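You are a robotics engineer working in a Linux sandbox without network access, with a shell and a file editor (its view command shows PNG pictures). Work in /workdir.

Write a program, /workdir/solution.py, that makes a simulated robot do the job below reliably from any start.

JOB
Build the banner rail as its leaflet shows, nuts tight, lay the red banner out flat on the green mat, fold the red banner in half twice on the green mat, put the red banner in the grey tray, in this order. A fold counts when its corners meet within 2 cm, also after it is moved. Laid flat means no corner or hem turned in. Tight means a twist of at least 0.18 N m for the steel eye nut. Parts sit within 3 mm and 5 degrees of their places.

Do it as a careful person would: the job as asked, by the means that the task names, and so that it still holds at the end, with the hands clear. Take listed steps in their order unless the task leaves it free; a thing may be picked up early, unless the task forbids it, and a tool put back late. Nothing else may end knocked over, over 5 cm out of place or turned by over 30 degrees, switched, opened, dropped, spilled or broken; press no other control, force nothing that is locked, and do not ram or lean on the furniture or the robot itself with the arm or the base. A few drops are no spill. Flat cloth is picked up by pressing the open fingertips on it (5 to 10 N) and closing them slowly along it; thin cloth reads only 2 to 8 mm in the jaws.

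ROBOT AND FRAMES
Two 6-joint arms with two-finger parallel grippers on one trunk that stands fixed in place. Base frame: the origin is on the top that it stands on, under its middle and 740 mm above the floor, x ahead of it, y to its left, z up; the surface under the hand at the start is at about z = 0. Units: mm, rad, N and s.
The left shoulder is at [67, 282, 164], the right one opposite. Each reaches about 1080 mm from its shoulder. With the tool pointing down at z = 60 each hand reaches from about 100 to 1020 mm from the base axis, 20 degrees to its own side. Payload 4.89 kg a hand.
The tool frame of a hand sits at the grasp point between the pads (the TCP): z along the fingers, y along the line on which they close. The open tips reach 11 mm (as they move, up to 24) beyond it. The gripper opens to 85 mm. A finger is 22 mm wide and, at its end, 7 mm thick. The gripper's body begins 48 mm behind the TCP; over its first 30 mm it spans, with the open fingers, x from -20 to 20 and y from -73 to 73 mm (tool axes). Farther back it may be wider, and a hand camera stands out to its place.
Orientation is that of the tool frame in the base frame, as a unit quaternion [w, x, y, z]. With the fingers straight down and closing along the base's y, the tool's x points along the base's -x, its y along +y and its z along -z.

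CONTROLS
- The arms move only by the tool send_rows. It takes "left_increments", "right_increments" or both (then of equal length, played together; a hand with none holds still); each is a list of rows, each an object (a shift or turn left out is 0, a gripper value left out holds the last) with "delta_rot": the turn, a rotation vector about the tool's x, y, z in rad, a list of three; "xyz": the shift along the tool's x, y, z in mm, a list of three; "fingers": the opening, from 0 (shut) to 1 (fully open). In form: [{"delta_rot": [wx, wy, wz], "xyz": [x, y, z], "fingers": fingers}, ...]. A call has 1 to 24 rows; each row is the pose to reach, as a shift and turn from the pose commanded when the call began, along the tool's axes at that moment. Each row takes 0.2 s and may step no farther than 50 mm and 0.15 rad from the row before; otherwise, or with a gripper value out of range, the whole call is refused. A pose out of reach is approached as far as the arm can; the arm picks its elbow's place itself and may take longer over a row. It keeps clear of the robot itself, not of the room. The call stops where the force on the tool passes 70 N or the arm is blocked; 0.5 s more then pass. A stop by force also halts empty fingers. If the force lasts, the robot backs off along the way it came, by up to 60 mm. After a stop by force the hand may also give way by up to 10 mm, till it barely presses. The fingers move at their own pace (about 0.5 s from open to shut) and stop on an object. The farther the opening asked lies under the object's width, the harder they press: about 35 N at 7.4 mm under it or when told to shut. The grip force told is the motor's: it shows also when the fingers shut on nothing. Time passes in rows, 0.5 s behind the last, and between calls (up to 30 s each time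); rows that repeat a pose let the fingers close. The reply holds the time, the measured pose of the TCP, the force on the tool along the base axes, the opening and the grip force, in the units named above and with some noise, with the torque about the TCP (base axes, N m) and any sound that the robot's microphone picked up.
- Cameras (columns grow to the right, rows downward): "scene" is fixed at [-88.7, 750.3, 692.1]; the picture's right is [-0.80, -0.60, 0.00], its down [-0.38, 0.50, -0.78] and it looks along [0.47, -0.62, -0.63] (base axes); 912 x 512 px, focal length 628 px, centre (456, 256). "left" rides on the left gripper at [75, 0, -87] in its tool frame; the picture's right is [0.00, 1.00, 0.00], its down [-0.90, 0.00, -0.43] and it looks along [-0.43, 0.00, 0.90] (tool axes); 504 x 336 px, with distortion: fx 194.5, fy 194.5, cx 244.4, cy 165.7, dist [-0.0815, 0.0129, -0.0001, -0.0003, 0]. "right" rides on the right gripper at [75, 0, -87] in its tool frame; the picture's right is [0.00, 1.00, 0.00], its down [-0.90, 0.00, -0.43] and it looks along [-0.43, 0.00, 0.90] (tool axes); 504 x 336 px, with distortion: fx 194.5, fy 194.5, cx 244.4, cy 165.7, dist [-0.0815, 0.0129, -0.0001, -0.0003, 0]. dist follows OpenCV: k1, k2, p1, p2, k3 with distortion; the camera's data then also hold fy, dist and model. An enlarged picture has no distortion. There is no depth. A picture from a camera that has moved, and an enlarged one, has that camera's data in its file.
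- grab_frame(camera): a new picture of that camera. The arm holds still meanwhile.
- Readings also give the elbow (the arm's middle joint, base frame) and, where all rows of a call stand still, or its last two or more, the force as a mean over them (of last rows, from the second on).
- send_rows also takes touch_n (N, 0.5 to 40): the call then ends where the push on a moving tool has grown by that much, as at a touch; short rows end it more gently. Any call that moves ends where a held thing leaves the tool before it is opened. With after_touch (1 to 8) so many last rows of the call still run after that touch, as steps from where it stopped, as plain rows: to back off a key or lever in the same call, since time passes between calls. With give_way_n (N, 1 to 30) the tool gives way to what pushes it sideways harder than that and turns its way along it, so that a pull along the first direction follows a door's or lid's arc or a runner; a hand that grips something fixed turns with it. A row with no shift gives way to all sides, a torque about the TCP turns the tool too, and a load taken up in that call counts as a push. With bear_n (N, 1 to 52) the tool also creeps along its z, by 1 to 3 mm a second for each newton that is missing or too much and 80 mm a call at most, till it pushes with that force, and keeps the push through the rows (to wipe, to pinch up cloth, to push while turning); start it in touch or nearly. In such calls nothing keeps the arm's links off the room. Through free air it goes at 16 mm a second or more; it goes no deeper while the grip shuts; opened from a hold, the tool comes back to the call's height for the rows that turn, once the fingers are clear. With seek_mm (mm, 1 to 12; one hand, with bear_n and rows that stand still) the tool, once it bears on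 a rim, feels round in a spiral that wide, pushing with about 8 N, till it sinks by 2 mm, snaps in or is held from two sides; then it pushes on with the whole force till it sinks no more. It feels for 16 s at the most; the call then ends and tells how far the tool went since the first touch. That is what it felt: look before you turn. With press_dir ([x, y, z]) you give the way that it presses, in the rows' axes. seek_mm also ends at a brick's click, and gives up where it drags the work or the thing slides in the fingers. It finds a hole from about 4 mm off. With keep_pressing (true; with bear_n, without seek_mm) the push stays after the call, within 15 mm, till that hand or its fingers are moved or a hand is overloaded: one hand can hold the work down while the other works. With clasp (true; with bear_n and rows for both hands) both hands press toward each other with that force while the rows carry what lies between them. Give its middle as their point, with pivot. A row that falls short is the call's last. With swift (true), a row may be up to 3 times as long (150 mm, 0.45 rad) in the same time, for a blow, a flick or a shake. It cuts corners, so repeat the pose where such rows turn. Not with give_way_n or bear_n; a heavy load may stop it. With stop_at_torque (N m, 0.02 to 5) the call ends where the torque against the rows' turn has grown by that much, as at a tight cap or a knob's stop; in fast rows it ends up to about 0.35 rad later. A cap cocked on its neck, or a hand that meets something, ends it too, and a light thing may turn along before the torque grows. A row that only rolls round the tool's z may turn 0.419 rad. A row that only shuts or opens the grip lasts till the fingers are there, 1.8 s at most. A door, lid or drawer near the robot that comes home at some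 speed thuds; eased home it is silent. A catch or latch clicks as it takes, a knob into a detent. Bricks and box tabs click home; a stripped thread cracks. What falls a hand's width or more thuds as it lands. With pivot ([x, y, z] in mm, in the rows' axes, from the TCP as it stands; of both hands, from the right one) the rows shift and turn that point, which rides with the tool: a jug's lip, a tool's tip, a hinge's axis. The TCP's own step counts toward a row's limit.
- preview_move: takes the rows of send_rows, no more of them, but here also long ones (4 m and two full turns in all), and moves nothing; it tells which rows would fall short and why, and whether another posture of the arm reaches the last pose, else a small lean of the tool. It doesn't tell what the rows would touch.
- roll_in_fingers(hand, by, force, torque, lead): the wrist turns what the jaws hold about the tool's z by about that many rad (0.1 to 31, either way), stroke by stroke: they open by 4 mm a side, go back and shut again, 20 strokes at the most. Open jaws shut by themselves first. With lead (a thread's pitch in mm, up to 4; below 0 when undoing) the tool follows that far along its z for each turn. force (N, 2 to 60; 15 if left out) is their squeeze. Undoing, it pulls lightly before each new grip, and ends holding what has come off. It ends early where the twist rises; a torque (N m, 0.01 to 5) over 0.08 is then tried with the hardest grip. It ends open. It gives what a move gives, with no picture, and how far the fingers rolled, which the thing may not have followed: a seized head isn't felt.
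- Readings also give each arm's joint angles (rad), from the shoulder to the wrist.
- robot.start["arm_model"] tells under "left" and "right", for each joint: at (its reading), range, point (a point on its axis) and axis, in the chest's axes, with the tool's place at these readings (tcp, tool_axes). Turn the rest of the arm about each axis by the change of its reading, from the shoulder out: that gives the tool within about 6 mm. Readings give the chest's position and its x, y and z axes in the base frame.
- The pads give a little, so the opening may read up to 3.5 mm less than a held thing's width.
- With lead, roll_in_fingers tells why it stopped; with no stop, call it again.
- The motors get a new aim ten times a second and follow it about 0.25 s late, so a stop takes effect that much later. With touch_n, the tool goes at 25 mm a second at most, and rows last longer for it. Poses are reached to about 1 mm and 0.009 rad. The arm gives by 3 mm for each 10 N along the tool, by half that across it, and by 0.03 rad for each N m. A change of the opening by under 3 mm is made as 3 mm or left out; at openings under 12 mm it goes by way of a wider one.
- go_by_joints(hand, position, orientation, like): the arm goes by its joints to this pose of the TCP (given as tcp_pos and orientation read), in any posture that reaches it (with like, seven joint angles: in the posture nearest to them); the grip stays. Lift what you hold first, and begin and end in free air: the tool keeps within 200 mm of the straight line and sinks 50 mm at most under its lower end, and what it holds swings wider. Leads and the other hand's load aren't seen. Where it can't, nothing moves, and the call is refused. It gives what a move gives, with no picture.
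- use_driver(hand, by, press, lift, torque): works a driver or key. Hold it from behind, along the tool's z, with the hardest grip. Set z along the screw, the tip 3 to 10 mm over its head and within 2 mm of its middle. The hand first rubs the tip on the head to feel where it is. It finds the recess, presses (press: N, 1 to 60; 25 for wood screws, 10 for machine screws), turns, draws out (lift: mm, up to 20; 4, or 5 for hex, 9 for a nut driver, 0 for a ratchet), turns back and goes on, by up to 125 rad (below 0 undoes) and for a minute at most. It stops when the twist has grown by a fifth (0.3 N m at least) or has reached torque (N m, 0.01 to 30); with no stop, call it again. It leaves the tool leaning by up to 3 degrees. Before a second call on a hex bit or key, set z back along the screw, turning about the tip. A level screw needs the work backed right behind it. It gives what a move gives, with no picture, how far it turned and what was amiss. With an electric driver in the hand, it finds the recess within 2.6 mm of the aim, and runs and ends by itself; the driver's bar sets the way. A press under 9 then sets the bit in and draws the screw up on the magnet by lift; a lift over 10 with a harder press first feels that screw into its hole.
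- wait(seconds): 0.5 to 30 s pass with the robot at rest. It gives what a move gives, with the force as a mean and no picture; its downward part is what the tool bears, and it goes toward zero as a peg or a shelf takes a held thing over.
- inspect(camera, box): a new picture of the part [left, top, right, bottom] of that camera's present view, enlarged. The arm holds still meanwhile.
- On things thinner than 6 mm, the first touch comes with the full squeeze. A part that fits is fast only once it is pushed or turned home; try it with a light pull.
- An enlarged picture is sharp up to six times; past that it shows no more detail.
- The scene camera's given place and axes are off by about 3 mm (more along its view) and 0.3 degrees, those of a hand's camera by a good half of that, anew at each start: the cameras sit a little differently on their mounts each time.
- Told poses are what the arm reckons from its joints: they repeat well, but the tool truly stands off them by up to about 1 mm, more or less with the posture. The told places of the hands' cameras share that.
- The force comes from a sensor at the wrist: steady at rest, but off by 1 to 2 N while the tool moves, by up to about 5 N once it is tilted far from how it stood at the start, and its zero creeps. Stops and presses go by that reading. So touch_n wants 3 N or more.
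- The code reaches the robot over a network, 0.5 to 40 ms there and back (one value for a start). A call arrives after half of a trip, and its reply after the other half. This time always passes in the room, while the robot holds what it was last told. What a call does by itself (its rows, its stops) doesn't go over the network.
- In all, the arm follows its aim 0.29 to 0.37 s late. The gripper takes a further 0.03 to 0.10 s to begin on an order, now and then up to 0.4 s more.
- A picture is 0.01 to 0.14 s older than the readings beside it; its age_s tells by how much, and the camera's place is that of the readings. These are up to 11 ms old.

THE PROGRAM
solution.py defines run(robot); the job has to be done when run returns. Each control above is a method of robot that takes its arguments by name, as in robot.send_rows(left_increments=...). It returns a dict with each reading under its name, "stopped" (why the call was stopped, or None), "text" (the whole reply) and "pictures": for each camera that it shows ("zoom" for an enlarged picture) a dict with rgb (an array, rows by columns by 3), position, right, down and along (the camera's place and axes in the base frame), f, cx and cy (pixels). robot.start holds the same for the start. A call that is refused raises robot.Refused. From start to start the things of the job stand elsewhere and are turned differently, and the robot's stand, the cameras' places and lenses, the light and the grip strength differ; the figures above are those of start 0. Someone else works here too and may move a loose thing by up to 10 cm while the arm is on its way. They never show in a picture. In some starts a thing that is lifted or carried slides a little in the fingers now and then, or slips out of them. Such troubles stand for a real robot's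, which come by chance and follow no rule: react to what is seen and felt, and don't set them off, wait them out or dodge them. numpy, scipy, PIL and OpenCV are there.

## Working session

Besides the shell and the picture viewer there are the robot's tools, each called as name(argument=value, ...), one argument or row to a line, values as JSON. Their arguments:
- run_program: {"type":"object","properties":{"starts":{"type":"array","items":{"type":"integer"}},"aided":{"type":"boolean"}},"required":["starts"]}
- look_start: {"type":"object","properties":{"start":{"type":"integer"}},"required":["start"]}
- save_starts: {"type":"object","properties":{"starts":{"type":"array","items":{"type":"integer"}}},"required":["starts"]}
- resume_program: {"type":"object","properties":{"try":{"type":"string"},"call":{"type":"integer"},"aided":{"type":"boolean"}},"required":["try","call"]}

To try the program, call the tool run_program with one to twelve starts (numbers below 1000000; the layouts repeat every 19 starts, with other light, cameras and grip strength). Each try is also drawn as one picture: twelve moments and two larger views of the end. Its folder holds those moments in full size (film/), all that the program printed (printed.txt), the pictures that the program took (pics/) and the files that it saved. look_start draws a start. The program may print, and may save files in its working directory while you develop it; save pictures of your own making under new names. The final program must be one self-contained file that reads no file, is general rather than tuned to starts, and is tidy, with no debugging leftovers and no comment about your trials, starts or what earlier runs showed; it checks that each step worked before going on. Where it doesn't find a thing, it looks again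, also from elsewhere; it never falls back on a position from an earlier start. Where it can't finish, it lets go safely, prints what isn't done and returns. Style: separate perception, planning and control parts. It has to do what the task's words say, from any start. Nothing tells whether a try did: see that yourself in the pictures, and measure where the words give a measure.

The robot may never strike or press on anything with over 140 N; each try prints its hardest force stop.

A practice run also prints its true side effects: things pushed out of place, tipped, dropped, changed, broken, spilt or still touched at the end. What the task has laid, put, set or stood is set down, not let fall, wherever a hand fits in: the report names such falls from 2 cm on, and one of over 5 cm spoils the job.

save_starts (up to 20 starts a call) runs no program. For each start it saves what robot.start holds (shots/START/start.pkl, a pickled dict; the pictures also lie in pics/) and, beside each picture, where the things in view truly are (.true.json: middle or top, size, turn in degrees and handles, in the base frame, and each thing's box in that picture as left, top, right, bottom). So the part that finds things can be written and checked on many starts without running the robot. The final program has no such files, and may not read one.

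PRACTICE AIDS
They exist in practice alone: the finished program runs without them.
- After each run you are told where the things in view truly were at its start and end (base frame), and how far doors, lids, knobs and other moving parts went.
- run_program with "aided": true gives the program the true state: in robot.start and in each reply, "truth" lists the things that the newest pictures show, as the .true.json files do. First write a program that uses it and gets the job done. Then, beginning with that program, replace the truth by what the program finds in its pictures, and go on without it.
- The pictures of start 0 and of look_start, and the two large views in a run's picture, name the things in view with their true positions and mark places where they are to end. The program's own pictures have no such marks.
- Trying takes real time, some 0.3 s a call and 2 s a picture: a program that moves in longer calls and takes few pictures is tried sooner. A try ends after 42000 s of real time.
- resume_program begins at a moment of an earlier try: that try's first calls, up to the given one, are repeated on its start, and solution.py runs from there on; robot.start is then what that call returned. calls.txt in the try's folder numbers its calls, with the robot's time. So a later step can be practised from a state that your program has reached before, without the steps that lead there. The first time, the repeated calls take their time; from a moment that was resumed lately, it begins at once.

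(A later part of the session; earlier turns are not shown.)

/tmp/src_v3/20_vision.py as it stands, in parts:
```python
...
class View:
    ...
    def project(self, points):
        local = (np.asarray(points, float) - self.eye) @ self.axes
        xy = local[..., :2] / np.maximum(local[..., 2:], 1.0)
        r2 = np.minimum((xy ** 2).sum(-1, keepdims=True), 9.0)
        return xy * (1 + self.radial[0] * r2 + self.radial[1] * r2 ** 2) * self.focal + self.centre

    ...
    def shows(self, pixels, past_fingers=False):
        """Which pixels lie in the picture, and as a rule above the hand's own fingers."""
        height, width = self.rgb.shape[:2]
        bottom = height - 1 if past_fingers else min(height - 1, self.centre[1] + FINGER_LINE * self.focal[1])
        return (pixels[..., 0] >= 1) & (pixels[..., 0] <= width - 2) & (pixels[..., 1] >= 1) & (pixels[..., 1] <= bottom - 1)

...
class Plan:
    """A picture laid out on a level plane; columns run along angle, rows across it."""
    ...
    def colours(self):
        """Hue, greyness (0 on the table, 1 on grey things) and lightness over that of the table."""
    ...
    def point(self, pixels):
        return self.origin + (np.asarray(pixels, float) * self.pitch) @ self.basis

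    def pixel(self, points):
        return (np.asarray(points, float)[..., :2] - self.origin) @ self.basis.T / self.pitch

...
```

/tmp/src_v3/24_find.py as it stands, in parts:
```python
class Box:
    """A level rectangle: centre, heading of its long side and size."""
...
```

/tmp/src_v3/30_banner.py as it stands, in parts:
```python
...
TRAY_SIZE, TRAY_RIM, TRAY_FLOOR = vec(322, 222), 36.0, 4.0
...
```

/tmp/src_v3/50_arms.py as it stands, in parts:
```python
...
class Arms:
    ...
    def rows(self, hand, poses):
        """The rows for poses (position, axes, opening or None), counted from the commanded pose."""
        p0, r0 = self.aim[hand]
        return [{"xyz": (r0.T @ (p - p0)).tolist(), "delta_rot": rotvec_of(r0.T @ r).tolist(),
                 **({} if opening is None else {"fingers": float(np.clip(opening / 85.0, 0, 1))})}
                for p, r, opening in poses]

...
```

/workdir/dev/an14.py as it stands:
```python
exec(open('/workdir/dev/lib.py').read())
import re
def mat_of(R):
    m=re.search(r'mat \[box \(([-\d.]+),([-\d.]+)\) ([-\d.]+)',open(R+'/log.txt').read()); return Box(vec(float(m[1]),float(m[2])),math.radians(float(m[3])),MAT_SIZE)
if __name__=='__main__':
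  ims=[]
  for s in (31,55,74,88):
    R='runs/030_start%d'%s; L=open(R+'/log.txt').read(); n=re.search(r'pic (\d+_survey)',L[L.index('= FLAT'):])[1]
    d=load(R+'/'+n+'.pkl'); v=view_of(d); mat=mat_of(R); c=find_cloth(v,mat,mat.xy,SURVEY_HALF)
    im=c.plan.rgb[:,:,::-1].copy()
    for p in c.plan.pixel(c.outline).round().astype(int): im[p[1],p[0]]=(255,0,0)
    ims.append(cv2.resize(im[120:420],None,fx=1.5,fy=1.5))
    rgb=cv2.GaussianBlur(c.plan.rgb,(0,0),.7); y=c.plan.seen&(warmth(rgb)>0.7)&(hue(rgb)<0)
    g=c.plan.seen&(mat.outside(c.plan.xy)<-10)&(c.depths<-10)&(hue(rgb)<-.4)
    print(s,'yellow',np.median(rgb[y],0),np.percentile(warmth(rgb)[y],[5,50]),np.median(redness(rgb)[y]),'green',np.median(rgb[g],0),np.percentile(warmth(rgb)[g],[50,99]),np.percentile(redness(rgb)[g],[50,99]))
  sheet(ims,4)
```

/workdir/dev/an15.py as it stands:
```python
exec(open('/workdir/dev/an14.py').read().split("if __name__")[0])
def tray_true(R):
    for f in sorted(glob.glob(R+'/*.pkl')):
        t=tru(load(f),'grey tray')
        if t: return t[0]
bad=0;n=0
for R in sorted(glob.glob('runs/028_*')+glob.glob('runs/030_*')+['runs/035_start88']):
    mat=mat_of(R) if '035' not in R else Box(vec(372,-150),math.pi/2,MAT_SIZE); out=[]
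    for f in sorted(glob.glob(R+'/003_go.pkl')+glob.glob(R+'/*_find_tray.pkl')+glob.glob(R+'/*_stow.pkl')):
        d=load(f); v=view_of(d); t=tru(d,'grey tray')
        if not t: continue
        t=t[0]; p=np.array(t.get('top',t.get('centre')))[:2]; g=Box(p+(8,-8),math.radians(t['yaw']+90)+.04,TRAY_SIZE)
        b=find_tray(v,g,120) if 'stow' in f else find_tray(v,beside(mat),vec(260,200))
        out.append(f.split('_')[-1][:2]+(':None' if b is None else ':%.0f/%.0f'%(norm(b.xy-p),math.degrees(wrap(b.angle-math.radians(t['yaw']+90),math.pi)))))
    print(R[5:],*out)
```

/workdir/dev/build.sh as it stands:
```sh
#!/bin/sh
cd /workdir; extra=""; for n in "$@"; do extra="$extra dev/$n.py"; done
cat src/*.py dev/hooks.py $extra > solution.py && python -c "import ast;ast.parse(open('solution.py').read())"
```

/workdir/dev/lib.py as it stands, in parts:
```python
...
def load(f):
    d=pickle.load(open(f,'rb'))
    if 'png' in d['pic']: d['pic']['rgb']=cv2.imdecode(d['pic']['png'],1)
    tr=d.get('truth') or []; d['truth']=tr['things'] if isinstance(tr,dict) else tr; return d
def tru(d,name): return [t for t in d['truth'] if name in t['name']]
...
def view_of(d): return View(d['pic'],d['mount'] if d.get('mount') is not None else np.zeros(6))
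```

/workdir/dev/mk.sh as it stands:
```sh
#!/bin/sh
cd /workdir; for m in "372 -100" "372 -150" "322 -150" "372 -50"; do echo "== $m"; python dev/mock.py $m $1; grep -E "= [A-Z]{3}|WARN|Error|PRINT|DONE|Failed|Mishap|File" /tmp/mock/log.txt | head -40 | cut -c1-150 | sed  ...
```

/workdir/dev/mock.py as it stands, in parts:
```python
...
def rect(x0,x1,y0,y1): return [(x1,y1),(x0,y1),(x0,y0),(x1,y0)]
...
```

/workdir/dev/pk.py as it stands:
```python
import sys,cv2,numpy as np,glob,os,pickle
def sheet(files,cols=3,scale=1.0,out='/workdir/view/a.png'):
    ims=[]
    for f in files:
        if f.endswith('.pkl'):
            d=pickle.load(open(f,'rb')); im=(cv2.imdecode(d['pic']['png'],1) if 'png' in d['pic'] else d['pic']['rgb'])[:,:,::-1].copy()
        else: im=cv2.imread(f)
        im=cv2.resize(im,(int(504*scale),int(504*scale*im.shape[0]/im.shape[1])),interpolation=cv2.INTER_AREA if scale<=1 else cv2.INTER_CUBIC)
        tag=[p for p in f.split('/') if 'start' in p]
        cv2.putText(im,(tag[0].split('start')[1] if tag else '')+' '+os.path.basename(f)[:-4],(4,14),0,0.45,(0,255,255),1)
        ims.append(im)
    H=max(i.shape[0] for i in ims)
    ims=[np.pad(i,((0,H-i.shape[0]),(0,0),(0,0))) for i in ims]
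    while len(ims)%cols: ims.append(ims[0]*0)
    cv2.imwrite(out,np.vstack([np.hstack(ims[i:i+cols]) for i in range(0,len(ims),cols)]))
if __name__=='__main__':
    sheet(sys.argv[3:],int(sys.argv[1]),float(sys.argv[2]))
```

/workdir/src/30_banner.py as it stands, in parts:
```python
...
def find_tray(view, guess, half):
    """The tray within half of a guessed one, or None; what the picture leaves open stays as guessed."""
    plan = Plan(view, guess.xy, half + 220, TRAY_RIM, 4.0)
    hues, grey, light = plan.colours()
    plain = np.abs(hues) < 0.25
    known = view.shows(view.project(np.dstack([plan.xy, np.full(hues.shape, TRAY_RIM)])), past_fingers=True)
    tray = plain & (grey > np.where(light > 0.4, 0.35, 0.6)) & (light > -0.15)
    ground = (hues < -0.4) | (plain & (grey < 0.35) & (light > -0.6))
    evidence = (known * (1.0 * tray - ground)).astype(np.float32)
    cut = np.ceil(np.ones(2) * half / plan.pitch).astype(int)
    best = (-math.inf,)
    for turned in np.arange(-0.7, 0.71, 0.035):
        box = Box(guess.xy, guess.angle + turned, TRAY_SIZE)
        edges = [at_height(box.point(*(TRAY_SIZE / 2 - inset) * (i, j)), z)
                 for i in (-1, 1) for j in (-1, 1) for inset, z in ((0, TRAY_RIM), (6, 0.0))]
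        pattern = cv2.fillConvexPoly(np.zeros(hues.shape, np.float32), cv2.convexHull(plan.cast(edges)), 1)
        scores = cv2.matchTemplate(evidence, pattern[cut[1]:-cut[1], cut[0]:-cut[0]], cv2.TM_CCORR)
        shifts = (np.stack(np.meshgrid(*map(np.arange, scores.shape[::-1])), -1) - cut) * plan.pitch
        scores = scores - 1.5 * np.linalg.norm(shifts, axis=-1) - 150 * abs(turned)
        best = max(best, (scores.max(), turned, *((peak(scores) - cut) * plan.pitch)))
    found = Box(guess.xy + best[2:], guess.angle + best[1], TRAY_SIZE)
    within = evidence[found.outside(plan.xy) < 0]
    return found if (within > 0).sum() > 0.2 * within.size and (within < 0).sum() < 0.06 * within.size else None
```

```bash
cd /workdir && cat src/50_arms.py src/52_eyes.py src/80_run.py; cat dev/hooks.py dev/f2.py dev/mock.py
```

```text
# ======================================================================================
# Control: the two arms
# ======================================================================================

class Arms:
    """Moves the hands to poses in the base frame and keeps the newest readings."""

    ROWS = 24
    GIVE = 0.4  # mm for each newton along the tool

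    def __init__(self, robot):
        self.robot = robot
        self.state = robot.start
        self.leaflet = None
        self.aim = {hand: (self.position(hand), self.axes(hand)) for hand in HANDS}

    def call(self, control, **arguments):
        try:
            reply = getattr(self.robot, control)(**arguments)
        except self.robot.Refused as refusal:
            raise Mishap(f"the robot refused {control}: {refusal}") from refusal
        if "left_tcp_pos" in reply:
            self.state = reply
        return reply

    def position(self, hand):
        return np.array(self.state[hand + "_tcp_pos"], float)

    def axes(self, hand):
        w, x, y, z = self.state[hand + "_orientation"]
        return Rotation.from_quat([x, y, z, w]).as_matrix()

    def width(self, hand):
        return float(self.state[hand + "_width"])

    def force(self, hand):
        return np.array(self.state.get(hand + "_mean force", self.state[hand + "_ft_force"]), float)

    def joints(self, hand):
        return np.array(self.state[hand + "_joint angles"], float)

    def rows(self, hand, poses):
        """The rows for poses (position, axes, opening or None), counted from the commanded pose."""
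        p0, r0 = self.aim[hand]
        return [{"xyz": (r0.T @ (p - p0)).tolist(), "delta_rot": rotvec_of(r0.T @ r).tolist(),
                 **({} if opening is None else {"fingers": float(np.clip(opening / 85.0, 0, 1))})}
                for p, r, opening in poses]

    def note_aim(self, hand, asked, stopped, pressing):
        """Keeps track of the commanded pose, which stops and presses move away from the pose asked."""
        (p, r), force = (self.position(hand), self.axes(hand)), self.force(hand)
        if stopped or norm(p - asked[0]) > 2.5 + self.GIVE * norm(force) + 100 * pressing:
            asked = (p, r)
        if pressing:
            self.aim[hand] = (asked[0] + r[:, 2] * ((p - self.GIVE * force - asked[0]) @ r[:, 2]), asked[1])
        else:
            trust = 0.25 * (norm(force) < 2.5)
            self.aim[hand] = (asked[0] + trust * (p - asked[0]), asked[1] @ turn(trust * rotvec_of(asked[1].T @ r)))

    def play(self, tracks, **options):
        """Runs equally long lists of (position, axes, opening or None), one pose a row."""
        for first in range(0, len(next(iter(tracks.values()))), self.ROWS):
            parts = {hand: poses[first:first + self.ROWS] for hand, poses in tracks.items()}
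            reply = self.call("send_rows", **{hand + "_increments": self.rows(hand, poses)
                                              for hand, poses in parts.items()}, **options)
            for hand, poses in parts.items():
                self.note_aim(hand, poses[-1], reply["stopped"], "bear_n" in options)
            if reply["stopped"] or any(norm(self.aim[hand][0] - poses[-1][0]) > 2 for hand, poses in parts.items()):
                break
        return reply

    def follow(self, stages, step=48.0, swing=0.145, **options):
        """Passes through stages, each {hand: (position, axes, opening)}; None keeps a value."""
        hands = [hand for hand in HANDS if any(hand in stage for stage in stages)]
        now = dict(self.aim)
        tracks = {hand: [] for hand in hands}
        for stage in stages:
            legs = {}
            for hand in hands:
                p0, r0 = now[hand]
                p, r, opening = (tuple(stage.get(hand, ())) + (None,) * 3)[:3]
                now[hand] = (p0 if p is None else np.asarray(p, float), r0 if r is None else r)
                legs[hand] = (p0, r0, now[hand][0] - p0, rotvec_of(r0.T @ now[hand][1]), opening)
            pace = stage.get("step", step)
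            count = max([stage.get("rows", 1)] + [
                math.ceil(max(norm(leg[2]) / pace, norm(leg[3]) / swing) - 1e-6) for leg in legs.values()])
            for hand, (p0, r0, shift, rotation, opening) in legs.items():
                tracks[hand] += [(p0 + shift * k / count, r0 @ turn(rotation * k / count), opening)
                                 for k in range(1, count + 1)]
        if max([step] + [stage.get("step", 0) for stage in stages]) > 50 or swing > 0.15:
            options["swift"] = True
        return self.play(tracks, **options)

    def move(self, hand, position=None, axes=None, opening=None, **options):
        return self.follow([{hand: (position, axes, opening)}], **options)

    def shift(self, hand, offset, opening=None, **options):
        return self.move(hand, self.aim[hand][0] + offset, None, opening, **options)

    def roll(self, hand, angle, pace, **options):
        """Turns a hand about its own axis, by pace a row."""
        (p, r), count = self.aim[hand], max(2, math.ceil(abs(angle) / pace))
        return self.play({hand: [(p, r @ turn(UP * angle * k / count), None) for k in range(1, count + 1)]}, **options)

    def route(self, hand, goal, clearance):
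        return plan_route(hand, self.aim[hand], goal, clearance, self.leaflet)

    def travel(self, goals, clearance=140.0, step=90.0, swing=0.3, opening=None):
        """Takes hands to {hand: (position, axes)} in arcs, no lower than clearance on the way."""
        routes = {hand: self.route(hand, goal, clearance) for hand, goal in goals.items()}
        costs = {hand: np.cumsum([0.0] + [
            max(norm(b[0] - a[0]) / step, norm(rotvec_of(a[1].T @ b[1])) / swing, 1e-4)
            for a, b in zip(route, route[1:])]) for hand, route in routes.items()}
        count = math.ceil(max(cost[-1] for cost in costs.values()) + 0.8)
        shares = np.cumsum([0.6] + [1.0] * (count - 2) + [0.6])[:count]
        tracks = {}
        for hand, route in routes.items():
            marks = np.interp(shares / shares[-1] * costs[hand][-1], costs[hand], np.arange(len(route)))
            tracks[hand] = []
            for mark in marks:
                k = min(int(mark), len(route) - 2)
                (p0, r0), (p1, r1), part = route[k], route[k + 1], mark - k
                tracks[hand].append((p0 + (p1 - p0) * part, r0 @ turn(rotvec_of(r0.T @ r1) * part), opening))
        self.play(tracks, **({"swift": True} if step > 48 or swing > 0.145 else {}))
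        for hand, goal in goals.items():
            self.expect_at(hand, goal[0])

    def expect_at(self, hand, position, tolerance=10.0):
        if norm(self.position(hand) - position) > tolerance:
            raise Mishap(f"the {hand} hand did not get where it was sent")

    def can_follow(self, hand, poses):
        rows = self.rows(hand, [(p, r, None) for p, r in poses])
        return self.call("preview_move", **{hand + "_increments": rows})["text"].startswith("every row")

# ======================================================================================
# Control: looking round
# ======================================================================================

class Eyes:
    """Takes pictures with the hand cameras."""

    def __init__(self, arms):
        self.arms = arms
        self.mount = {hand: np.zeros(6) for hand in HANDS}
        self.sample = {hand: (self.whole(hand), arms.position(hand), arms.axes(hand)) for hand in HANDS}

    def whole(self, hand):
        return View(self.arms.call("grab_frame", camera=hand)["pictures"][hand], self.mount[hand])

    def pixels_of(self, hand, points):
        """Where points lie in the hand camera's present view."""
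        view, position, axes = self.sample[hand]
        return view.project((points - self.arms.position(hand)) @ self.arms.axes(hand) @ axes.T + position)

    def enlarge(self, hand, points):
        pixels = self.pixels_of(hand, np.array(points, float))
        size = np.array(self.sample[hand][0].rgb.shape[1::-1])
        low = np.clip(pixels.min(0), 0, size - 40)
        high = np.clip(pixels.max(0), low + 30, size)
        picture = self.arms.call("inspect", camera=hand, box=[*low.tolist(), *high.tolist()])["pictures"]["zoom"]
        return View(picture, self.mount[hand])

    def area(self, hand, centre, half, z=0.0):
        return self.enlarge(hand, [at_height(centre + half * vec(i, j), z) for i in (-1, 1) for j in (-1, 1)])

    def spot(self, hand, point, radius):
        return self.enlarge(hand, circle(point, UP, radius, radius / 2)[:, :3])


PART_RADII = {"flat spacer": 9.0, "tipped spacer": 11.0, "lying nut": 20.0, "standing nut": 15.0}


class Scene:
    """What has been seen on the table; posts are the tops of mounted nuts, missed the grasps that failed."""

    def __init__(self):
        self.mat = self.rail = self.strip = self.leaflet = self.tray = self.overview = None
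        self.parts, self.posts, self.missed = [], [], []

    def floor_at(self, xy):
        return MAT_TOP if self.mat.outside(xy) < 0 else 0.0

    def covered(self):
        """The ground that the rail in its cradle and the loose strip take up."""
        boxes = [Box(self.rail.xy, self.rail.angle, RAIL_SIZE + (16, 16))] if self.rail else []
        return boxes + ([Box(self.strip.xy, self.strip.angle, STRIP_SIZE)] if self.strip else [])

    def hand_room(self, position, axes, opening):
        """How far a hand that stands on the table stays from the leaflet, the finished rail and the tray's rim."""
        body, tips = (position + points @ axes.T for points in (HAND_CORNERS, fingertip_corners(opening + 16)))
        gaps = [leaflet_clearance(self.leaflet, position, axes), body[:, 2].min() - MAT_TOP]
        if self.rail:
            cradle = self.covered()[0]
            gaps += [np.maximum(cradle.outside(body), body[:, 2] - 85).min(), cradle.outside(tips).min()]
        if self.tray:
            gaps += [np.maximum(self.tray.outside(body), body[:, 2] - TRAY_RIM).min() - 4,
                     max(self.tray.outside(tips).min(), -self.tray.outside(tips).max() - 4)]
        return min(gaps)

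    def ground_room(self, points):
        """How far points on the table lie from what stands round the mat."""
        boxes = self.covered() + [box for box in (self.leaflet, self.tray) if box]
        return np.min([box.outside(points) for box in boxes], 0)

    def rail_is_clear_of(self, part):
        return self.rail is None or self.rail.outside(part.xy) > 0

    def room_at(self, points, wanted):
        """How far the points are from all things but the wanted one."""
        gaps = [box.outside(points).min() for box in self.covered() if norm(box.xy - wanted.xy) > 10]
        gaps += [np.linalg.norm(points[:, :2] - part.xy, axis=1).min() - PART_RADII[part.kind]
                 for part in self.parts if norm(part.xy - wanted.xy) > 15]
        return min(gaps, default=100.0)

    def forget(self, xy):
        self.parts = [part for part in self.parts if norm(part.xy - xy) > 22]

    def note(self, part):
        self.forget(part.xy)
        self.parts.append(part)

    def free_spot(self, size):
        """A bare box on the mat, as near to the rail as can be; its long side lies across the mat."""
        plan = Plan(self.overview, self.mat.xy, MAT_SIZE / 2, MAT_TOP, 3.0, self.mat.angle)
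        taken = plan.xy[morph(plan.colours()[0] > 0.2, cv2.MORPH_OPEN, 1)]
        taken = np.vstack([taken.reshape(-1, 2)] + [part.xy for part in self.parts])
        spots = []
        for along in np.arange(-220, 221, 20):
            for side in (0, 40, -40, 80, -80) if size[0] < 150 else (0,):
                box = Box(self.mat.point(along, side), self.mat.angle - math.pi / 2, size)
                room = min([30.0, *box.outside(taken)])
                reach = min(reach_margin(hand, at_height(box.xy, 30), TOOL_DOWN) for hand in HANDS)
                spots.append((norm(box.xy - self.rail.xy) - 20 * room - 5 * min(reach, 40), box))
        return min(spots, key=lambda spot: spot[0])[1]


# ======================================================================================
# The job
# ======================================================================================

def let_go_safely(bench, banner):
    """Sets down whatever is held and lifts the hands clear."""
    try:
        if bench.held:
            bench.recover()
        elif bench.scene.mat:
            banner.fingers.recover()
    except (Mishap, Failed) as trouble:
        print("the hands are not clear:", trouble)


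def run(robot):
    arms, scene = Arms(robot), Scene()
    eyes = Eyes(arms)
    bench, banner = Bench(arms, eyes, scene), BannerJob(arms, eyes, scene)
    undone = "the rail, and laying out, folding and putting away the banner"
    try:
        bench.overview()
        RailBuilder(arms, eyes, scene, bench).build()
        undone = "the banner is not folded in the tray"
        banner.do()
    except (Mishap, Failed) as trouble:
        let_go_safely(bench, banner)
        print(f"not done: {undone} ({trouble})")
    else:
        print("done: the rail is built and the banner lies folded in the tray")

import pickle, time, sys, traceback
T0 = time.time(); PICN = [0]; TRUTH = {}
def log(*a):
    with open('log.txt', 'a') as f: print(*a, file=f)
def _who(skip=()):
    f = sys._getframe(2); names = []
    while f and len(names) < 2:
        n = f.f_code.co_name
        if n not in ('call', 'roll', 'play', 'follow', 'move', 'shift', 'travel', 'enlarge', 'spot', 'area', 'whole', 'reach', '<lambda>', '<listcomp>', '<genexpr>', '<dictcomp>', '_call', '_w') : names.append(n)
        f = f.f_back
    return '<'.join(names)
def f1(v): return '(' + ','.join('%.1f' % x for x in v) + ')'
LIMIT = [520]
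_call0 = Arms.call; CALLN = [0]
def _call(self, control, **k):
    CALLN[0] += 1
    if self.state['time_s'] > LIMIT[0]: raise SystemError('dev time limit')
    try: r = _call0(self, control, **k)
    except Exception as e:
        log(CALLN[0], 'REFUSED', _who(), control, str(e)[:200]); raise
    tr = r.get('truth') or []
    tr = tr['things'] if isinstance(tr, dict) else tr
    TRUTH['now'] = tr
    if control in ('grab_frame', 'inspect'):
        pic = dict(r['pictures']['zoom' if control == 'inspect' else k['camera']]); PICN[0] += 1
        pic['png'] = cv2.imencode('.png', np.asarray(pic.pop('rgb')))[1]
        name = '%03d_%s' % (PICN[0], _who().split('<')[0])
        pickle.dump({'pic': pic, 'truth': tr, 'hand': k['camera'], 'mount': TRUTH.get('mount', {}).get(k['camera']), 'state': {a: b for a, b in self.state.items() if a not in ('pictures', 'truth', 'text', 'arm_model')}}, open(name + '.pkl', 'wb'))
        log(CALLN[0], '  pic', name)
    elif control == 'preview_move':
        if not r['text'].startswith('every'): log(CALLN[0], '  no', _who(), r['text'][:110].replace('\n', ' '))
    else:
        hs = [h for h in HANDS if h + '_increments' in k or k.get('hand') == h] or HANDS
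        opt = ' '.join('%s=%.2g' % (a, b) for a, b in k.items() if isinstance(b, (int, float)) and a != 'swift')
        for key in r:
            if 'sound' in key and r[key]: log('   SOUND', r[key])
        s = (r['stopped'] or ''); s = s.split('): ')[-1][:45] if s else ''
        log(CALLN[0], r['time_s'], _who(), opt, *['%s%s F%s T%.2f j%.2f w%.1f' % (h[0], f1(r[h + '_tcp_pos']), f1(r.get(h + '_mean force', r[h + '_ft_force'])), r[h + '_ft_torque'][2], r[h + '_joint angles'][-1], r[h + '_width']) for h in hs], ('STOP ' + s) if s else '')
    return r
Arms.call = _call
_eyes0 = Eyes.__init__
def _eyes(self, arms):
    _eyes0(self, arms); TRUTH['mount'] = self.mount
Eyes.__init__ = _eyes
def show(x):
    if isinstance(x, Sighting): return '[%s %s %.0f s%.2f]' % (x.kind, f1(x.xy), math.degrees(x.angle), x.score)
    if isinstance(x, Box): return '[box %s %.1f %s]' % (f1(x.xy), math.degrees(x.angle), f1(x.size))
    if isinstance(x, Grasp): return '[grasp %s %s o%.0f yaw%.2f lean%.2f>%.2f]' % (x.part.kind, x.hand, x.hold.offset, x.yaw, x.lean, x.towards)
    if isinstance(x, np.ndarray): return f1(x.ravel()[:12])
    if isinstance(x, (list, tuple)): return '(' + ' '.join(show(y) for y in x) + ')'
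    if isinstance(x, float): return '%.2f' % x
    return str(x)[:150]
def trace(owner, *names):
    for name in names:
        def make(fn, name):
            def _w(*a, **k):
                r = fn(*a, **k); log('   =', name, show(r)); return r
            return _w
        if owner is None: globals()[name] = make(globals()[name], name)
        else: setattr(owner, name, make(getattr(owner, name), name))
def truths(*keys):
    log('   truth', *['%s%s/%s/%s' % (t['name'].split()[-1], f1(t.get('centre', t.get('top'))), t.get('yaw'), t.get('tilt')) for t in TRUTH.get('now', []) if any(k in t['name'] for k in keys)])
def guarded(go):
    def run(robot):
        try: go(robot)
        except Exception: log(traceback.format_exc())
        log('real', time.time() - T0)
    return run

def print(*a, file=None):
    if file is None: log('   PRINT', *a)
    else: file.write(' '.join(map(str, a)) + '\n')

def print(*a, file=None):
    if file is None: log('   PRINT', *a)
    else: file.write(' '.join(map(str, a)) + '\n')
def banner():
    for t in TRUTH.get('now', []):
        if t['name']=='red banner': return t
def corners(): return np.array(banner()['own_corners'],float)
def spread():
    t=banner()
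    if not t: return -1
    c=corners(); return max(norm(a-b) for a in c for b in c)
def pairs():
    t=banner()
    if not t: return -1
    c=corners(); d=lambda i,j:norm(c[i]-c[j])
    return min(max(d(0,1),d(2,3)),max(d(0,3),d(1,2)))
def logc(tag):
    t=banner()
    if t: log('   C',tag,*[f1(c).replace('.0','') for c in t['own_corners']],'open',t['lies_open'],'top',t['top_z'])
def after(owner,name,fn):
    f0=getattr(owner,name)
    def _w(*a,**k):
        r=f0(*a,**k); fn(a,r); return r
    setattr(owner,name,_w)
def before(owner,name,fn):
    f0=getattr(owner,name)
    def _w(*a,**k):
        fn(a); return f0(*a,**k)
    setattr(owner,name,_w)
def showp(p): return '[%s %s in%.0f yaw%.2f]'%(p.hand[0],f1(p.spot),math.degrees(heading(p.inward)),p.yaw)
def _survey(a,r):
    logc('survey'); t=banner(); tag=''
    if t: tag='/S%.0f'%spread() if spread()<80 else '/P%.0f'%pairs() if pairs()<70 else '/o%.2f'%t['lies_open'] if isinstance(t['lies_open'],float) else ''
    log('   = STEP survey area %.2f%s'%(r.area/BANNER_SIZE.prod(),tag))
after(Fingers,'survey',_survey)
after(Sheet,'__init__',lambda a,r:log('   = sheet sides',f1(a[0].sides),'gaps',f1(a[0].gaps),'dents',f1(a[0].dents),'skew %.0f'%a[0].skew,*map(f1,a[0].corners)))
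before(Fingers,'pinch',lambda a:log('   = pinch',*map(showp,a[1])))
after(Fingers,'pinch',lambda a,r:logc('pinched %s'%r))
before(Fingers,'unpinch',lambda a:logc('laid'))
before(Fingers,'draw_off',lambda a:logc('laid'))
before(Fingers,'slide',lambda a:log('   = slide',*['%s%s+%s'%(s.hand[0],f1(s.spot),f1(s.shift)) for s in a[1]]))
before(Fingers,'slide',lambda a:log('   = STR') if len(a[1])==2 else log('   = SCR') if len(a)>2 else None)
after(Spreader,'tauten',lambda a,r:logc('taut %.0f'%r))
after(Spreader,'take_first_corner',lambda a,r:log('   = COR'))
after(Spreader,'take_opposite_corner',lambda a,r:log('   = OPP' if r else '   = NOOPP'))
after(Spreader,'take_next_corner',lambda a,r:log('   = NXT%.0f'%math.degrees(a[1].slant) if r else '   = NONXT'))
after(Spreader,'by_hem',lambda a,r:r and log('   = HEM%+d'%a[0].held_side))
after(Spreader,'look_from_left',lambda a,r:(logc('look'),r and log('   = tips',*['%s k%.1f d%.0f'%(f1(t.xy),cornerness(t),norm(at_height(t.xy,4)-a[0].fingers.tips('right'))) for t in r.tips()])))
before(Folder,'first_fold',lambda a:log('   = FLAT'))
before(Folder,'second_fold',lambda a:log('   = FOLD2'))
before(Stower,'stow',lambda a:log('   = STOW'))
after(Stower,'survey',lambda a,r:(logc('tray'),log('   = END/S%.0f'%spread())))
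def variants(robot): pass
def go(robot):
    arms=Arms(robot); eyes=Eyes(arms); scene=Scene(); variants(robot)
    arms.travel({'left':(vec(400,400,330),tool(0)),'right':OVERVIEW},330)
    view=eyes.whole('right'); scene.mat=mat=find_mat([view]); scene.leaflet=arms.leaflet=find_leaflet(view,mat)
    scene.tray=find_tray(view,beside(mat),vec(260,200)); log('mat',show(mat),'tray',show(scene.tray))
    scene.rail=Box(on_mat(mat,0,335),0,RAIL_SIZE)
    BannerJob(arms,eyes,scene).do(); log('DONE')
LIMIT[0]=250
run=guarded(go)
"""Kinematic stand-in: catches typos, reach and hand-distance problems. usage: mock.py MX MY"""
import sys,os,pickle,numpy as np,cv2,math
from scipy.spatial.transform import Rotation as Ro
os.makedirs('/tmp/mock',exist_ok=True); os.chdir('/tmp/mock'); os.system('rm -f /tmp/mock/*')
G={}; exec(compile(open('/workdir/solution.py').read(),'sol','exec'),G)
M=np.array([float(sys.argv[1]),float(sys.argv[2])])
def rect(x0,x1,y0,y1): return [(x1,y1),(x0,y1),(x0,y0),(x1,y0)]
def eared(x0,x1,y0,y1,k,e):
    r=rect(x0,x1,y0,y1); c,p,n=map(np.array,(r[k],r[k-1],r[(k+1)%4])); u=lambda v:v/np.linalg.norm(v)
    return r[:k]+[tuple(c+u(p-c)*e),tuple(c+u(n-c)*e)]+r[k+1:]
EAR=int(os.environ.get('EAR',0))
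STATES=[[(130,0),(130,70),(-40,130),(-60,60),(-150,0),(-30,-30),(-10,40)],[(0,215),(-60,155),(-30,-230),(30,-230),(60,155)],
 [(125,255),(-104,111),(-35,0),(-104,-110),(125,-253)],eared(-120,155,-175,259,EAR,25),rect(-110,140,-175,259),rect(-130,145,-175,259),rect(-135,140,-45,173),rect(-5,132,-119,100),
 [tuple(np.array(p)+(424,-590)-M) for p in rect(-109,110,-60,77)]]
class Rob:
    Refused=ValueError
    def __init__(s):
        s.start=pickle.load(open('/workdir/shots/0/start.pkl','rb')); s.t=0; s.k=int(sys.argv[3]) if len(sys.argv)>3 else 0; s.lift=False
        s.P={h:np.array(s.start[h+'_tcp_pos']) for h in('left','right')}; s.R={h:np.diag([-1.,1,-1]) for h in s.P}; s.W={h:85. for h in s.P}; s.n=0
    def reply(s,**k):
        r={'time_s':round(s.t,1),'stopped':None,'text':'every row','truth':[{'name':'grey tray','top':[424.0,-590.0,4.0],'yaw':-95.0}]}
        if os.environ.get('TRU'):
            q=np.array(STATES[s.k][:4],float)+M
            if s.k==6: q=q[[3,2,2,3]]
            if s.k==7: q=q[[3,3,3,3]]-np.array([[0,0],[3,0],[8,0],[20,0]])
            if s.k==8: q=q[[0,0,0,0]]-np.array([[0,0],[0,3],[0,8],[0,20]])
            r['truth'].append({'name':'red banner','own_corners':np.c_[q,np.full(4,4.)].tolist(),'lies_open':0.5,'top_z':5})
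        for h in s.P:
            x,y,z,w=Ro.from_matrix(s.R[h]).as_quat()
            r.update({h+'_tcp_pos':list(s.P[h]),h+'_orientation':[w,x,y,z],h+'_ft_force':[0,0,0],h+'_ft_torque':[0,0,0],h+'_width':s.W[h],h+'_joint angles':[0]*7})
        r.update(k); return r
    def send_rows(s,left_increments=None,right_increments=None,**o):
        s.n+=1; rows={h:r for h,r in(('left',left_increments),('right',right_increments)) if r}; P0=dict(s.P); R0=dict(s.R); warn={}
        for i in range(len(next(iter(rows.values())))):
            for h in rows:
                r=rows[h][i]; p=P0[h]+R0[h]@np.array(r['xyz']); R=R0[h]@Ro.from_rotvec(r['delta_rot']).as_matrix(); m=3 if o.get('swift') else 1
                a=Ro.from_matrix(s.R[h].T@R).as_rotvec()
                if np.linalg.norm(p-s.P[h])>50*m+.01 or (np.linalg.norm(a)>.15*m+1e-6 and np.abs(a[:2]).max()>1e-4): raise ValueError('step too long')
                s.P[h],s.R[h]=p,R
                if 'fingers' in r:
                    w=max(r['fingers']*85,3.4 if 'bear_n' in o or s.W[h]==3.4 else 0)
                    if s.W[h]==3.4 and w>3.4 and (h=='right' or s.k==1): s.k=min(s.k+1,len(STATES)-1)
                    if s.k==0 and s.W['right']==3.4 and p[2]>400: s.k=1
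                    s.W[h]=w
                g=G['reach_margin'](h,p,R)
                if g<0: warn[h+' reach']=min(warn.get(h+' reach',0),round(g))
                g=G['wrist_roll'](h,p,R)
                if abs(g)>3: warn[h+' roll']=round(g,2)
            pts={h:s.P[h]+np.vstack([G['HAND_CORNERS'],[[0,0,24],[0,0,-180],[0,0,-242]]])@s.R[h].T for h in s.P}
            d=np.linalg.norm(pts['left'][:,None]-pts['right'][None],axis=2).min()
            if d<110: warn['near']=min(warn.get('near',(999,)),(round(d),i,[int(v) for v in np.r_[s.P['left'],s.P['right']]]))
            s.t+=.2
        if 'bear_n' in o:
            for h in rows: s.P[h]=s.P[h]+s.R[h][:,2]*(3+24*-s.R[h][2,2]-s.P[h][2])/s.R[h][2,2]
        if o.get('bear_n')==8: s.slides=getattr(s,'slides',0)+len(rows); s.k+=s.slides%2==0
        if warn: G['log']('   WARN',warn)
        s.t+=.5; return s.reply()
    def preview_move(s,**k): return {'text':'every row'}
    def wait(s,seconds): s.t+=seconds; return s.reply()
    def pic(s,cam,box=None):
        if cam=='scene': cam='right'
        R=s.R[cam]; ax=R@np.array([[0,1,0],[-.903,0,-.43],[-.43,0,.903]]).T; eye=s.P[cam]+R@np.array([75,0,-87.]); f,cx,cy=194.5,244.4,165.7
        if box:
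            z=min(504/(box[2]-box[0]),336/(box[3]-box[1])); f*=z; cx=(cx-(box[0]+box[2])/2)*z+252; cy=(cy-(box[1]+box[3])/2)*z+168
        tex=np.full((1600,1200,3),(150,118,96),np.uint8); T=lambda q:np.round(np.array(q)+(200,900)).astype(np.int32)
        cv2.fillPoly(tex,[T(M+rect(-170,170,-280,280))],(50,125,95))
        c,sn=math.cos(-.09),math.sin(-.09); rot=np.array([[c,sn],[-sn,c]])
        cv2.fillPoly(tex,[T(np.array(rect(-161,161,-111,111))@rot+(424,-590))],(170,172,178))
        cv2.fillPoly(tex,[T(M+STATES[s.k])],(150,90,110))
        u,v=np.meshgrid(np.arange(504)+.5,np.arange(336)+.5); d=np.stack([(u-cx)/f,(v-cy)/f,u*0+1],-1)@ax.T
        q=(eye+d*((4-eye[2])/np.minimum(d[...,2:],-1e-3))).astype(np.float32)
        rgb=cv2.remap(tex,q[...,0]+200,q[...,1]+900,1,borderMode=cv2.BORDER_REPLICATE)
        q=((eye+d*((36-eye[2])/np.minimum(d[...,2:],-1e-3)))[...,:2]-(424,-590))@rot.T
        rgb[(np.abs(q)<(161,111)).all(-1)&(np.abs(rgb.astype(int)-(150,90,110)).sum(-1)>20)]=(170,172,178)
        return dict(rgb=rgb,position=eye,right=ax[:,0],down=ax[:,1],along=ax[:,2],f=f,cx=cx,cy=cy)
    def grab_frame(s,camera): return s.reply(pictures={camera:s.pic(camera)})
    def inspect(s,camera,box): return s.reply(pictures={'zoom':s.pic(camera,box)})
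G['LIMIT'][0]=900
G['run'](Rob())
```

```bash
cd /workdir && python - <<'E'
s=open('dev/mock.py').read()
s=s.replace("rect(-5,132,-119,100)","rect(-59,159,50,187)")
s=s.replace("w=max(r['fingers']*85,3.4 if 'bear_n' in o or s.W[h]==3.4 else 0)","w=max(r['fingers']*85,3.4 if 'bear_n' in o or s.W[h]==3.4 or (s.k==6 and p[2]<60) else 0)")
s=s.replace("if o.get('bear_n')==8: s.slides","if o.get('bear_n')==8 and np.abs(list(rows.values())[0][-1]['xyz']).max()>1: s.slides")
open('dev/mock.py','w').write(s)
E
dev/build.sh f2; dev/mk.sh 5; python dev/an14.py | tail -20; python dev/an15.py | tail
```

```text
== 372 -100
 1.00| 1.00|FLAT|   WARN {'near': (81, 1, [474, 144, 159, 268, 42, 158])}| 0.51|FOLD2|   WARN {'near': (82, 6, [373, 73, 94, 373, -126, 90])}|   WARN {'near': (78, 1, [373, 64, 50, 373, -125, 63])}|   WARN {'near': (79, 0, [373, 60, 28, 373, -124, 49])}|   WARN {'near': (64, 1, [373, 59, 40, 373, -123, 24])}|   WARN {'near': (64, 0, [373, 59, 40, 373, -123, 24])}|   WARN {'near': (67, 0, [373, 59, 40, 373, -123, 39])}|   WARN {'near': (67, 0, [373, 59, 40, 373, -123, 39])}|   WARN {'near': (67, 0, [373, 59, 40, 373, -123, 39])}|   WARN {'near': (67, 0, [373, 59, 50, 373, -123, 49])}|   WARN {'near': (67, 0, [373, 59, 85, 373, -123, 84])}|   WARN {'near': (68, 0, [514, -28, 44, 333, -53, 44])}|   WARN {'near': (68, 0, [517, -50, 28, 336, -75, 28])}|   WARN {'near': (68, 0, [525, -82, 143, 342, -121, 130])}| 0.25|STOW|END/S-1|DONE|
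== 372 -150
 1.00| 1.00|FLAT|   WARN {'near': (76, 1, [474, 93, 159, 271, -5, 158])}| 0.51|FOLD2|   WARN {'near': (82, 6, [373, 23, 94, 373, -176, 90])}|   WARN {'near': (78, 1, [373, 14, 50, 373, -175, 63])}|   WARN {'near': (79, 0, [373, 10, 28, 373, -174, 49])}|   WARN {'near': (64, 1, [373, 9, 40, 373, -173, 24])}|   WARN {'near': (64, 0, [373, 9, 40, 373, -173, 24])}|   WARN {'near': (67, 0, [373, 9, 40, 373, -173, 39])}|   WARN {'near': (67, 0, [373, 9, 40, 373, -173, 39])}|   WARN {'near': (67, 0, [373, 9, 40, 373, -173, 39])}|   WARN {'near': (67, 0, [373, 9, 50, 373, -173, 49])}|   WARN {'near': (67, 0, [373, 9, 85, 373, -173, 84])}|   WARN {'near': (68, 0, [514, -78, 44, 333, -103, 44])}|   WARN {'near': (68, 0, [517, -100, 28, 336, -125, 28]), 'left reach': 0}|   WARN {'near': (67, 0, [525, -132, 143, 342, -171, 131])}| 0.25|STOW|END/S-1|DONE|
== 322 -150
 1.00| 1.00|FLAT|   WARN {'near': (70, 1, [424, 93, 159, 225, -4, 157])}| 0.51|FOLD2|   WARN {'near': (82, 6, [323, 23, 94, 323, -176, 90])}|   WARN {'near': (78, 1, [323, 14, 50, 323, -175, 63])}|   WARN {'near': (79, 0, [323, 10, 28, 323, -174, 49])}|   WARN {'near': (64, 1, [323, 9, 40, 323, -173, 24])}|   WARN {'near': (64, 0, [323, 9, 40, 323, -173, 24])}|   WARN {'near': (67, 0, [323, 9, 40, 323, -173, 39])}|   WARN {'near': (67, 0, [323, 9, 40, 323, -173, 39])}|   WARN {'near': (67, 0, [323, 9, 40, 323, -173, 39])}|   WARN {'near': (67, 0, [323, 9, 50, 323, -173, 49])}|   WARN {'near': (67, 0, [323, 9, 85, 323, -173, 84])}|   WARN {'near': (62, 1, [467, -100, 28, 286, -123, 29])}|   WARN {'near': (57, 3, [474, -146, 53, 293, -169, 55])}|   WARN {'near': (52, 0, [475, -132, 143, 293, -169, 131])}| 0.25|STOW|END/S-1|DONE|
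== 372 -50
 1.00| 1.00|FLAT|   WARN {'near': (85, 1, [475, 194, 159, 264, 91, 158])}| 0.51|FOLD2|   WARN {'near': (82, 6, [373, 123, 94, 373, -76, 90])}|   WARN {'near': (78, 1, [373, 114, 50, 373, -75, 63])}|   WARN {'near': (79, 0, [373, 110, 28, 373, -74, 49])}|   WARN {'near': (64, 1, [373, 109, 40, 373, -73, 24])}|   WARN {'near': (64, 0, [373, 109, 40, 373, -73, 24])}|   WARN {'near': (67, 0, [373, 109, 40, 373, -73, 39])}|   WARN {'near': (67, 0, [373, 109, 40, 373, -73, 39])}|   WARN {'near': (67, 0, [373, 109, 40, 373, -73, 39])}|   WARN {'near': (67, 0, [373, 109, 50, 373, -73, 49])}|   WARN {'near': (67, 0, [373, 109, 85, 373, -73, 84])}|   WARN {'near': (68, 0, [514, 21, 44, 333, -3, 44])}|   WARN {'near': (68, 0, [517, 0, 28, 336, -25, 28])}|   WARN {'near': (68, 0, [526, -32, 143, 342, -71, 130])}| 0.25|STOW|END/S-1|DONE|
31 yellow [203.  147.5  93.5] [0.7  0.74] 0.3032832 green [ 77. 146. 124.] [-0.48 -0.41] [-0.63 -0.55]
55 yellow [91.5 71.  42. ] [0.7  0.72] 0.2411623 green [ 84. 157. 131.] [-0.43 -0.35] [-0.6 -0.5]
74 yellow [86. 65. 39.] [0.7  0.73] 0.2699194 green [ 81. 149. 126.] [-0.42 -0.35] [-0.58 -0.49]
88 yellow [254. 229. 116.] [0.7  0.75] 0.10578966 green [ 83. 145. 113.] [-0.29 -0.25] [-0.53 -0.47]
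030_start50 go:2/0 tr:3/0 st:6/2
030_start51 go:4/-2 tr:2/-0 st:5/-2
030_start55 go:4/0 tr:2/0 st:5/2
030_start69 go:6/0 tr:4/0 st:14/2
030_start70 go:4/-2 tr:4/0 st:2/0
030_start74 go:5/0 tr:3/0 st:6/0
030_start88 go:5/-2 tr:2/0 st:5/0
030_start89 go:9/-2 tr:3/0 st:4/0
030_start93 go:4/0 tr:2/0 st:4/0
035_start88 tr:3/-2 tr:2/0 st:61/12
```

```bash
cd /workdir && cat dev/an15.py; python dev/pk.py 2 1 runs/035_start88/014_stow.pkl runs/030_start88/*stow.pkl; grep -n "class Plan" -A48 src/20_vision.py; grep -n "def warmth" -A8 src/20_vision.py
```

```text
exec(open('/workdir/dev/an14.py').read().split("if __name__")[0])
def tray_true(R):
    for f in sorted(glob.glob(R+'/*.pkl')):
        t=tru(load(f),'grey tray')
        if t: return t[0]
bad=0;n=0
for R in sorted(glob.glob('runs/028_*')+glob.glob('runs/030_*')+['runs/035_start88']):
    mat=mat_of(R) if '035' not in R else Box(vec(372,-150),math.pi/2,MAT_SIZE); out=[]
    for f in sorted(glob.glob(R+'/003_go.pkl')+glob.glob(R+'/*_find_tray.pkl')+glob.glob(R+'/*_stow.pkl')):
        d=load(f); v=view_of(d); t=tru(d,'grey tray')
        if not t: continue
        t=t[0]; p=np.array(t.get('top',t.get('centre')))[:2]; g=Box(p+(8,-8),math.radians(t['yaw']+90)+.04,TRAY_SIZE)
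        b=find_tray(v,g,120) if 'stow' in f else find_tray(v,beside(mat),vec(260,200))
        out.append(f.split('_')[-1][:2]+(':None' if b is None else ':%.0f/%.0f'%(norm(b.xy-p),math.degrees(wrap(b.angle-math.radians(t['yaw']+90),math.pi)))))
    print(R[5:],*out)
92:class Plan:
93-    """A picture laid out on a level plane; columns run along angle, rows across it."""
94-
95-    def __init__(self, view, centre, half, z, pitch, angle=0.0):
96-        self.view, self.z, self.pitch = view, z, pitch
97-        self.basis = np.array([direction(angle), across(direction(angle))])
98-        count = np.round(np.ones(2) * half / pitch).astype(int)
99-        self.origin = np.asarray(centre[:2], float) - (count * pitch) @ self.basis
100-        self.xy = self.point(np.stack(np.meshgrid(*(np.arange(2 * n + 1) for n in count)), -1))
101-        pixels = view.project(np.dstack([self.xy, np.full(self.xy.shape[:2], z)])).astype(np.float32)
102-        shrink = pitch * view.scale(at_height(centre, z))
103-        source = cv2.GaussianBlur(view.rgb, (0, 0), 0.4 * shrink) if shrink > 1.5 else view.rgb
104-        self.rgb = cv2.remap(source, pixels[..., 0], pixels[..., 1], cv2.INTER_LINEAR,
105-                             borderMode=cv2.BORDER_REPLICATE)
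106-        self.seen = view.shows(pixels)
107-
108-    def colours(self):
109-        """Hue, greyness (0 on the table, 1 on grey things) and lightness over that of the table."""
110-        rgb = cv2.GaussianBlur(self.rgb, (0, 0), 0.7)
111-        hues, warm, light = hue(rgb), warmth(rgb), lightness(rgb)
112-        table = self.seen & (np.abs(hues) < 0.2) & (np.abs(warm - TABLE_WARMTH) < 0.2)
113-        if table.sum() < 200:
114-            return hues, (TABLE_WARMTH - warm) / WARMTH_SPAN, light - np.median(light)
115-        return (hues - np.median(hues[table]), (np.median(warm[table]) - warm) / WARMTH_SPAN,
116-                light - np.median(light[table]))
117-
118-    def point(self, pixels):
119-        return self.origin + (np.asarray(pixels, float) * self.pitch) @ self.basis
120-
121-    def pixel(self, points):
122-        return (np.asarray(points, float)[..., :2] - self.origin) @ self.basis.T / self.pitch
123-
124-    def cast(self, points):
125-        """The pixels at which points above or below the plane appear."""
126-        rays = np.asarray(points, float) - self.view.eye
127-        ground = self.view.eye + rays * (self.z - self.view.eye[2]) / rays[..., 2:]
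128-        return np.round(self.pixel(ground)).astype(np.int32)
129-
130-
131-def arc(centre, u, v, angles):
132-    """Points and tangents of a circle spanned by the radii u and v."""
133-    c, s = np.cos(angles)[:, None], np.sin(angles)[:, None]
134-    return np.hstack([centre + c * u + s * v, (c * v - s * u) / norm(u)])
135-
136-
137-def line(a, b, gap=1.0):
138-    shares = np.linspace(0.05, 0.95, max(2, int(norm(b - a) / gap)))[:, None]
139-    return np.hstack([a + shares * (b - a), np.tile(unit(b - a), (len(shares), 1))])
140-
16:def warmth(rgb):
17-    logs = np.log(rgb.astype(np.float32) + 4)
18-    return logs[..., 0] - logs[..., 2]
19-
20-
21-def lightness(rgb):
22-    return np.log(rgb.astype(np.float32).mean(-1) + 4)
23-
24-
```

View /workdir/view/a.png

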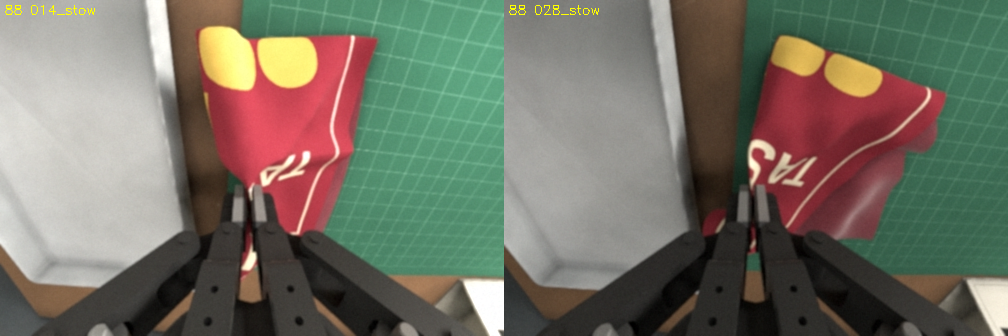

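```bash
cd /workdir && cat > dev/an16.py <<'E'
exec(open('/workdir/dev/an14.py').read().split("if __name__")[0])
ims=[]
for f in ['runs/035_start88/014_stow.pkl','runs/030_start88/028_stow.pkl','runs/030_start69/'+[x for x in os.listdir('runs/030_start69') if 'stow' in x][0]]:
    d=load(f); v=view_of(d); t=tru(d,'grey tray')[0]; p=np.array(t.get('top',t.get('centre')))[:2]; g=Box(p+(8,-8),math.radians(t['yaw']+90)+.04,TRAY_SIZE)
    plan=Plan(v,g.xy,340,TRAY_RIM,4.0); hues,grey,light=plan.colours(); plain=np.abs(hues)<0.25
    known=v.shows(v.project(np.dstack([plan.xy,np.full(hues.shape,TRAY_RIM)])),past_fingers=True)
    tray=plain&(grey>np.where(light>0.4,0.35,0.6))&(light>-0.15); ground=(hues<-0.4)|(plain&(grey<0.35)&(light>-0.6))
    ev=known*(1.*tray-ground); b=find_tray(v,g,120)
    im=np.dstack([(ev*100+128)]*3).astype(np.uint8); im2=plan.rgb.copy()
    for box,c in((Box(p,math.radians(t['yaw']+90),TRAY_SIZE),(0,255,0)),(b,(255,0,0))):
        for i in(im,im2): cv2.polylines(i,[np.round(plan.pixel(np.array([box.point(*(TRAY_SIZE/2*s)) for s in((1,1),(1,-1),(-1,-1),(-1,1))]))).astype(np.int32)],True,c,1)
    ims.append(np.vstack([im,im2]))
cv2.imwrite('view/a.png',cv2.resize(np.hstack(ims),None,fx=1.7,fy=1.7)[...,::-1])
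E
python dev/an16.py
```

```text
(no output)
```

View /workdir/view/a.png

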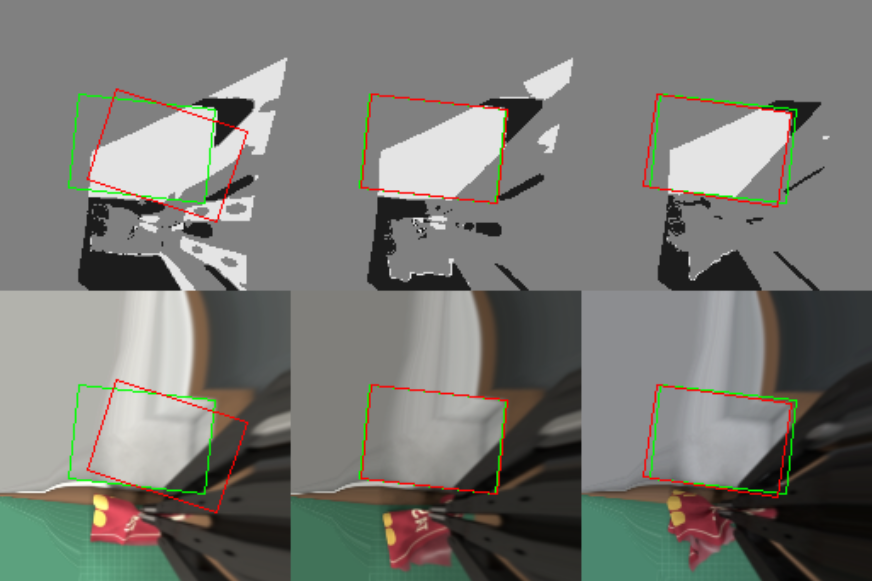

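```bash
cd /workdir && python - <<'E'
s=open('src/30_banner.py').read()
s=s.replace("""    tray = plain & (grey > np.where(light > 0.4, 0.35, 0.6)) & (light > -0.15)
""","""    darkest = max(-0.15, np.percentile(np.where(plain & known, light, -1.0)[known], 90) - 0.75) if known.any() else 0.0
    tray = plain & (grey > np.where(light > 0.4, 0.35, 0.6)) & (light > darkest)
""")
open('src/30_banner.py','w').write(s)
E
head -12 dev/an14.py; python dev/an15.py
```

```text
exec(open('/workdir/dev/lib.py').read())
import re
def mat_of(R):
    m=re.search(r'mat \[box \(([-\d.]+),([-\d.]+)\) ([-\d.]+)',open(R+'/log.txt').read()); return Box(vec(float(m[1]),float(m[2])),math.radians(float(m[3])),MAT_SIZE)
if __name__=='__main__':
  ims=[]
  for s in (31,55,74,88):
    R='runs/030_start%d'%s; L=open(R+'/log.txt').read(); n=re.search(r'pic (\d+_survey)',L[L.index('= FLAT'):])[1]
    d=load(R+'/'+n+'.pkl'); v=view_of(d); mat=mat_of(R); c=find_cloth(v,mat,mat.xy,SURVEY_HALF)
    im=c.plan.rgb[:,:,::-1].copy()
    for p in c.plan.pixel(c.outline).round().astype(int): im[p[1],p[0]]=(255,0,0)
    ims.append(cv2.resize(im[120:420],None,fx=1.5,fy=1.5))
028_start0 go:6/-1
028_start11 go:4/1
028_start12 go:2/-2
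028_start13 go:3/0
028_start14 go:5/-0
028_start16 go:5/1
028_start17 go:5/0
028_start3 go:3/1
028_start4 go:6/-1
028_start5 go:8/-1
028_start6 go:3/-0
028_start8 go:7/1
030_start31 go:3/0 tr:4/0 st:7/2
030_start32 go:4/-2
030_start36 go:2/-2 tr:2/0 st:7/2
030_start50 go:2/0 tr:3/0 st:6/2
030_start51 go:4/-2 tr:2/-0 st:6/-2
030_start55 go:4/0 tr:2/0 st:5/2
030_start69 go:6/0 tr:4/0 st:14/2
030_start70 go:4/-2 tr:4/0 st:5/-2
030_start74 go:5/0 tr:3/0 st:6/0
030_start88 go:5/-2 tr:2/0 st:4/0
030_start89 go:9/-2 tr:3/0 st:5/0
030_start93 go:4/0 tr:2/0 st:4/0
035_start88 tr:3/-2 tr:2/0 st:5/0
```

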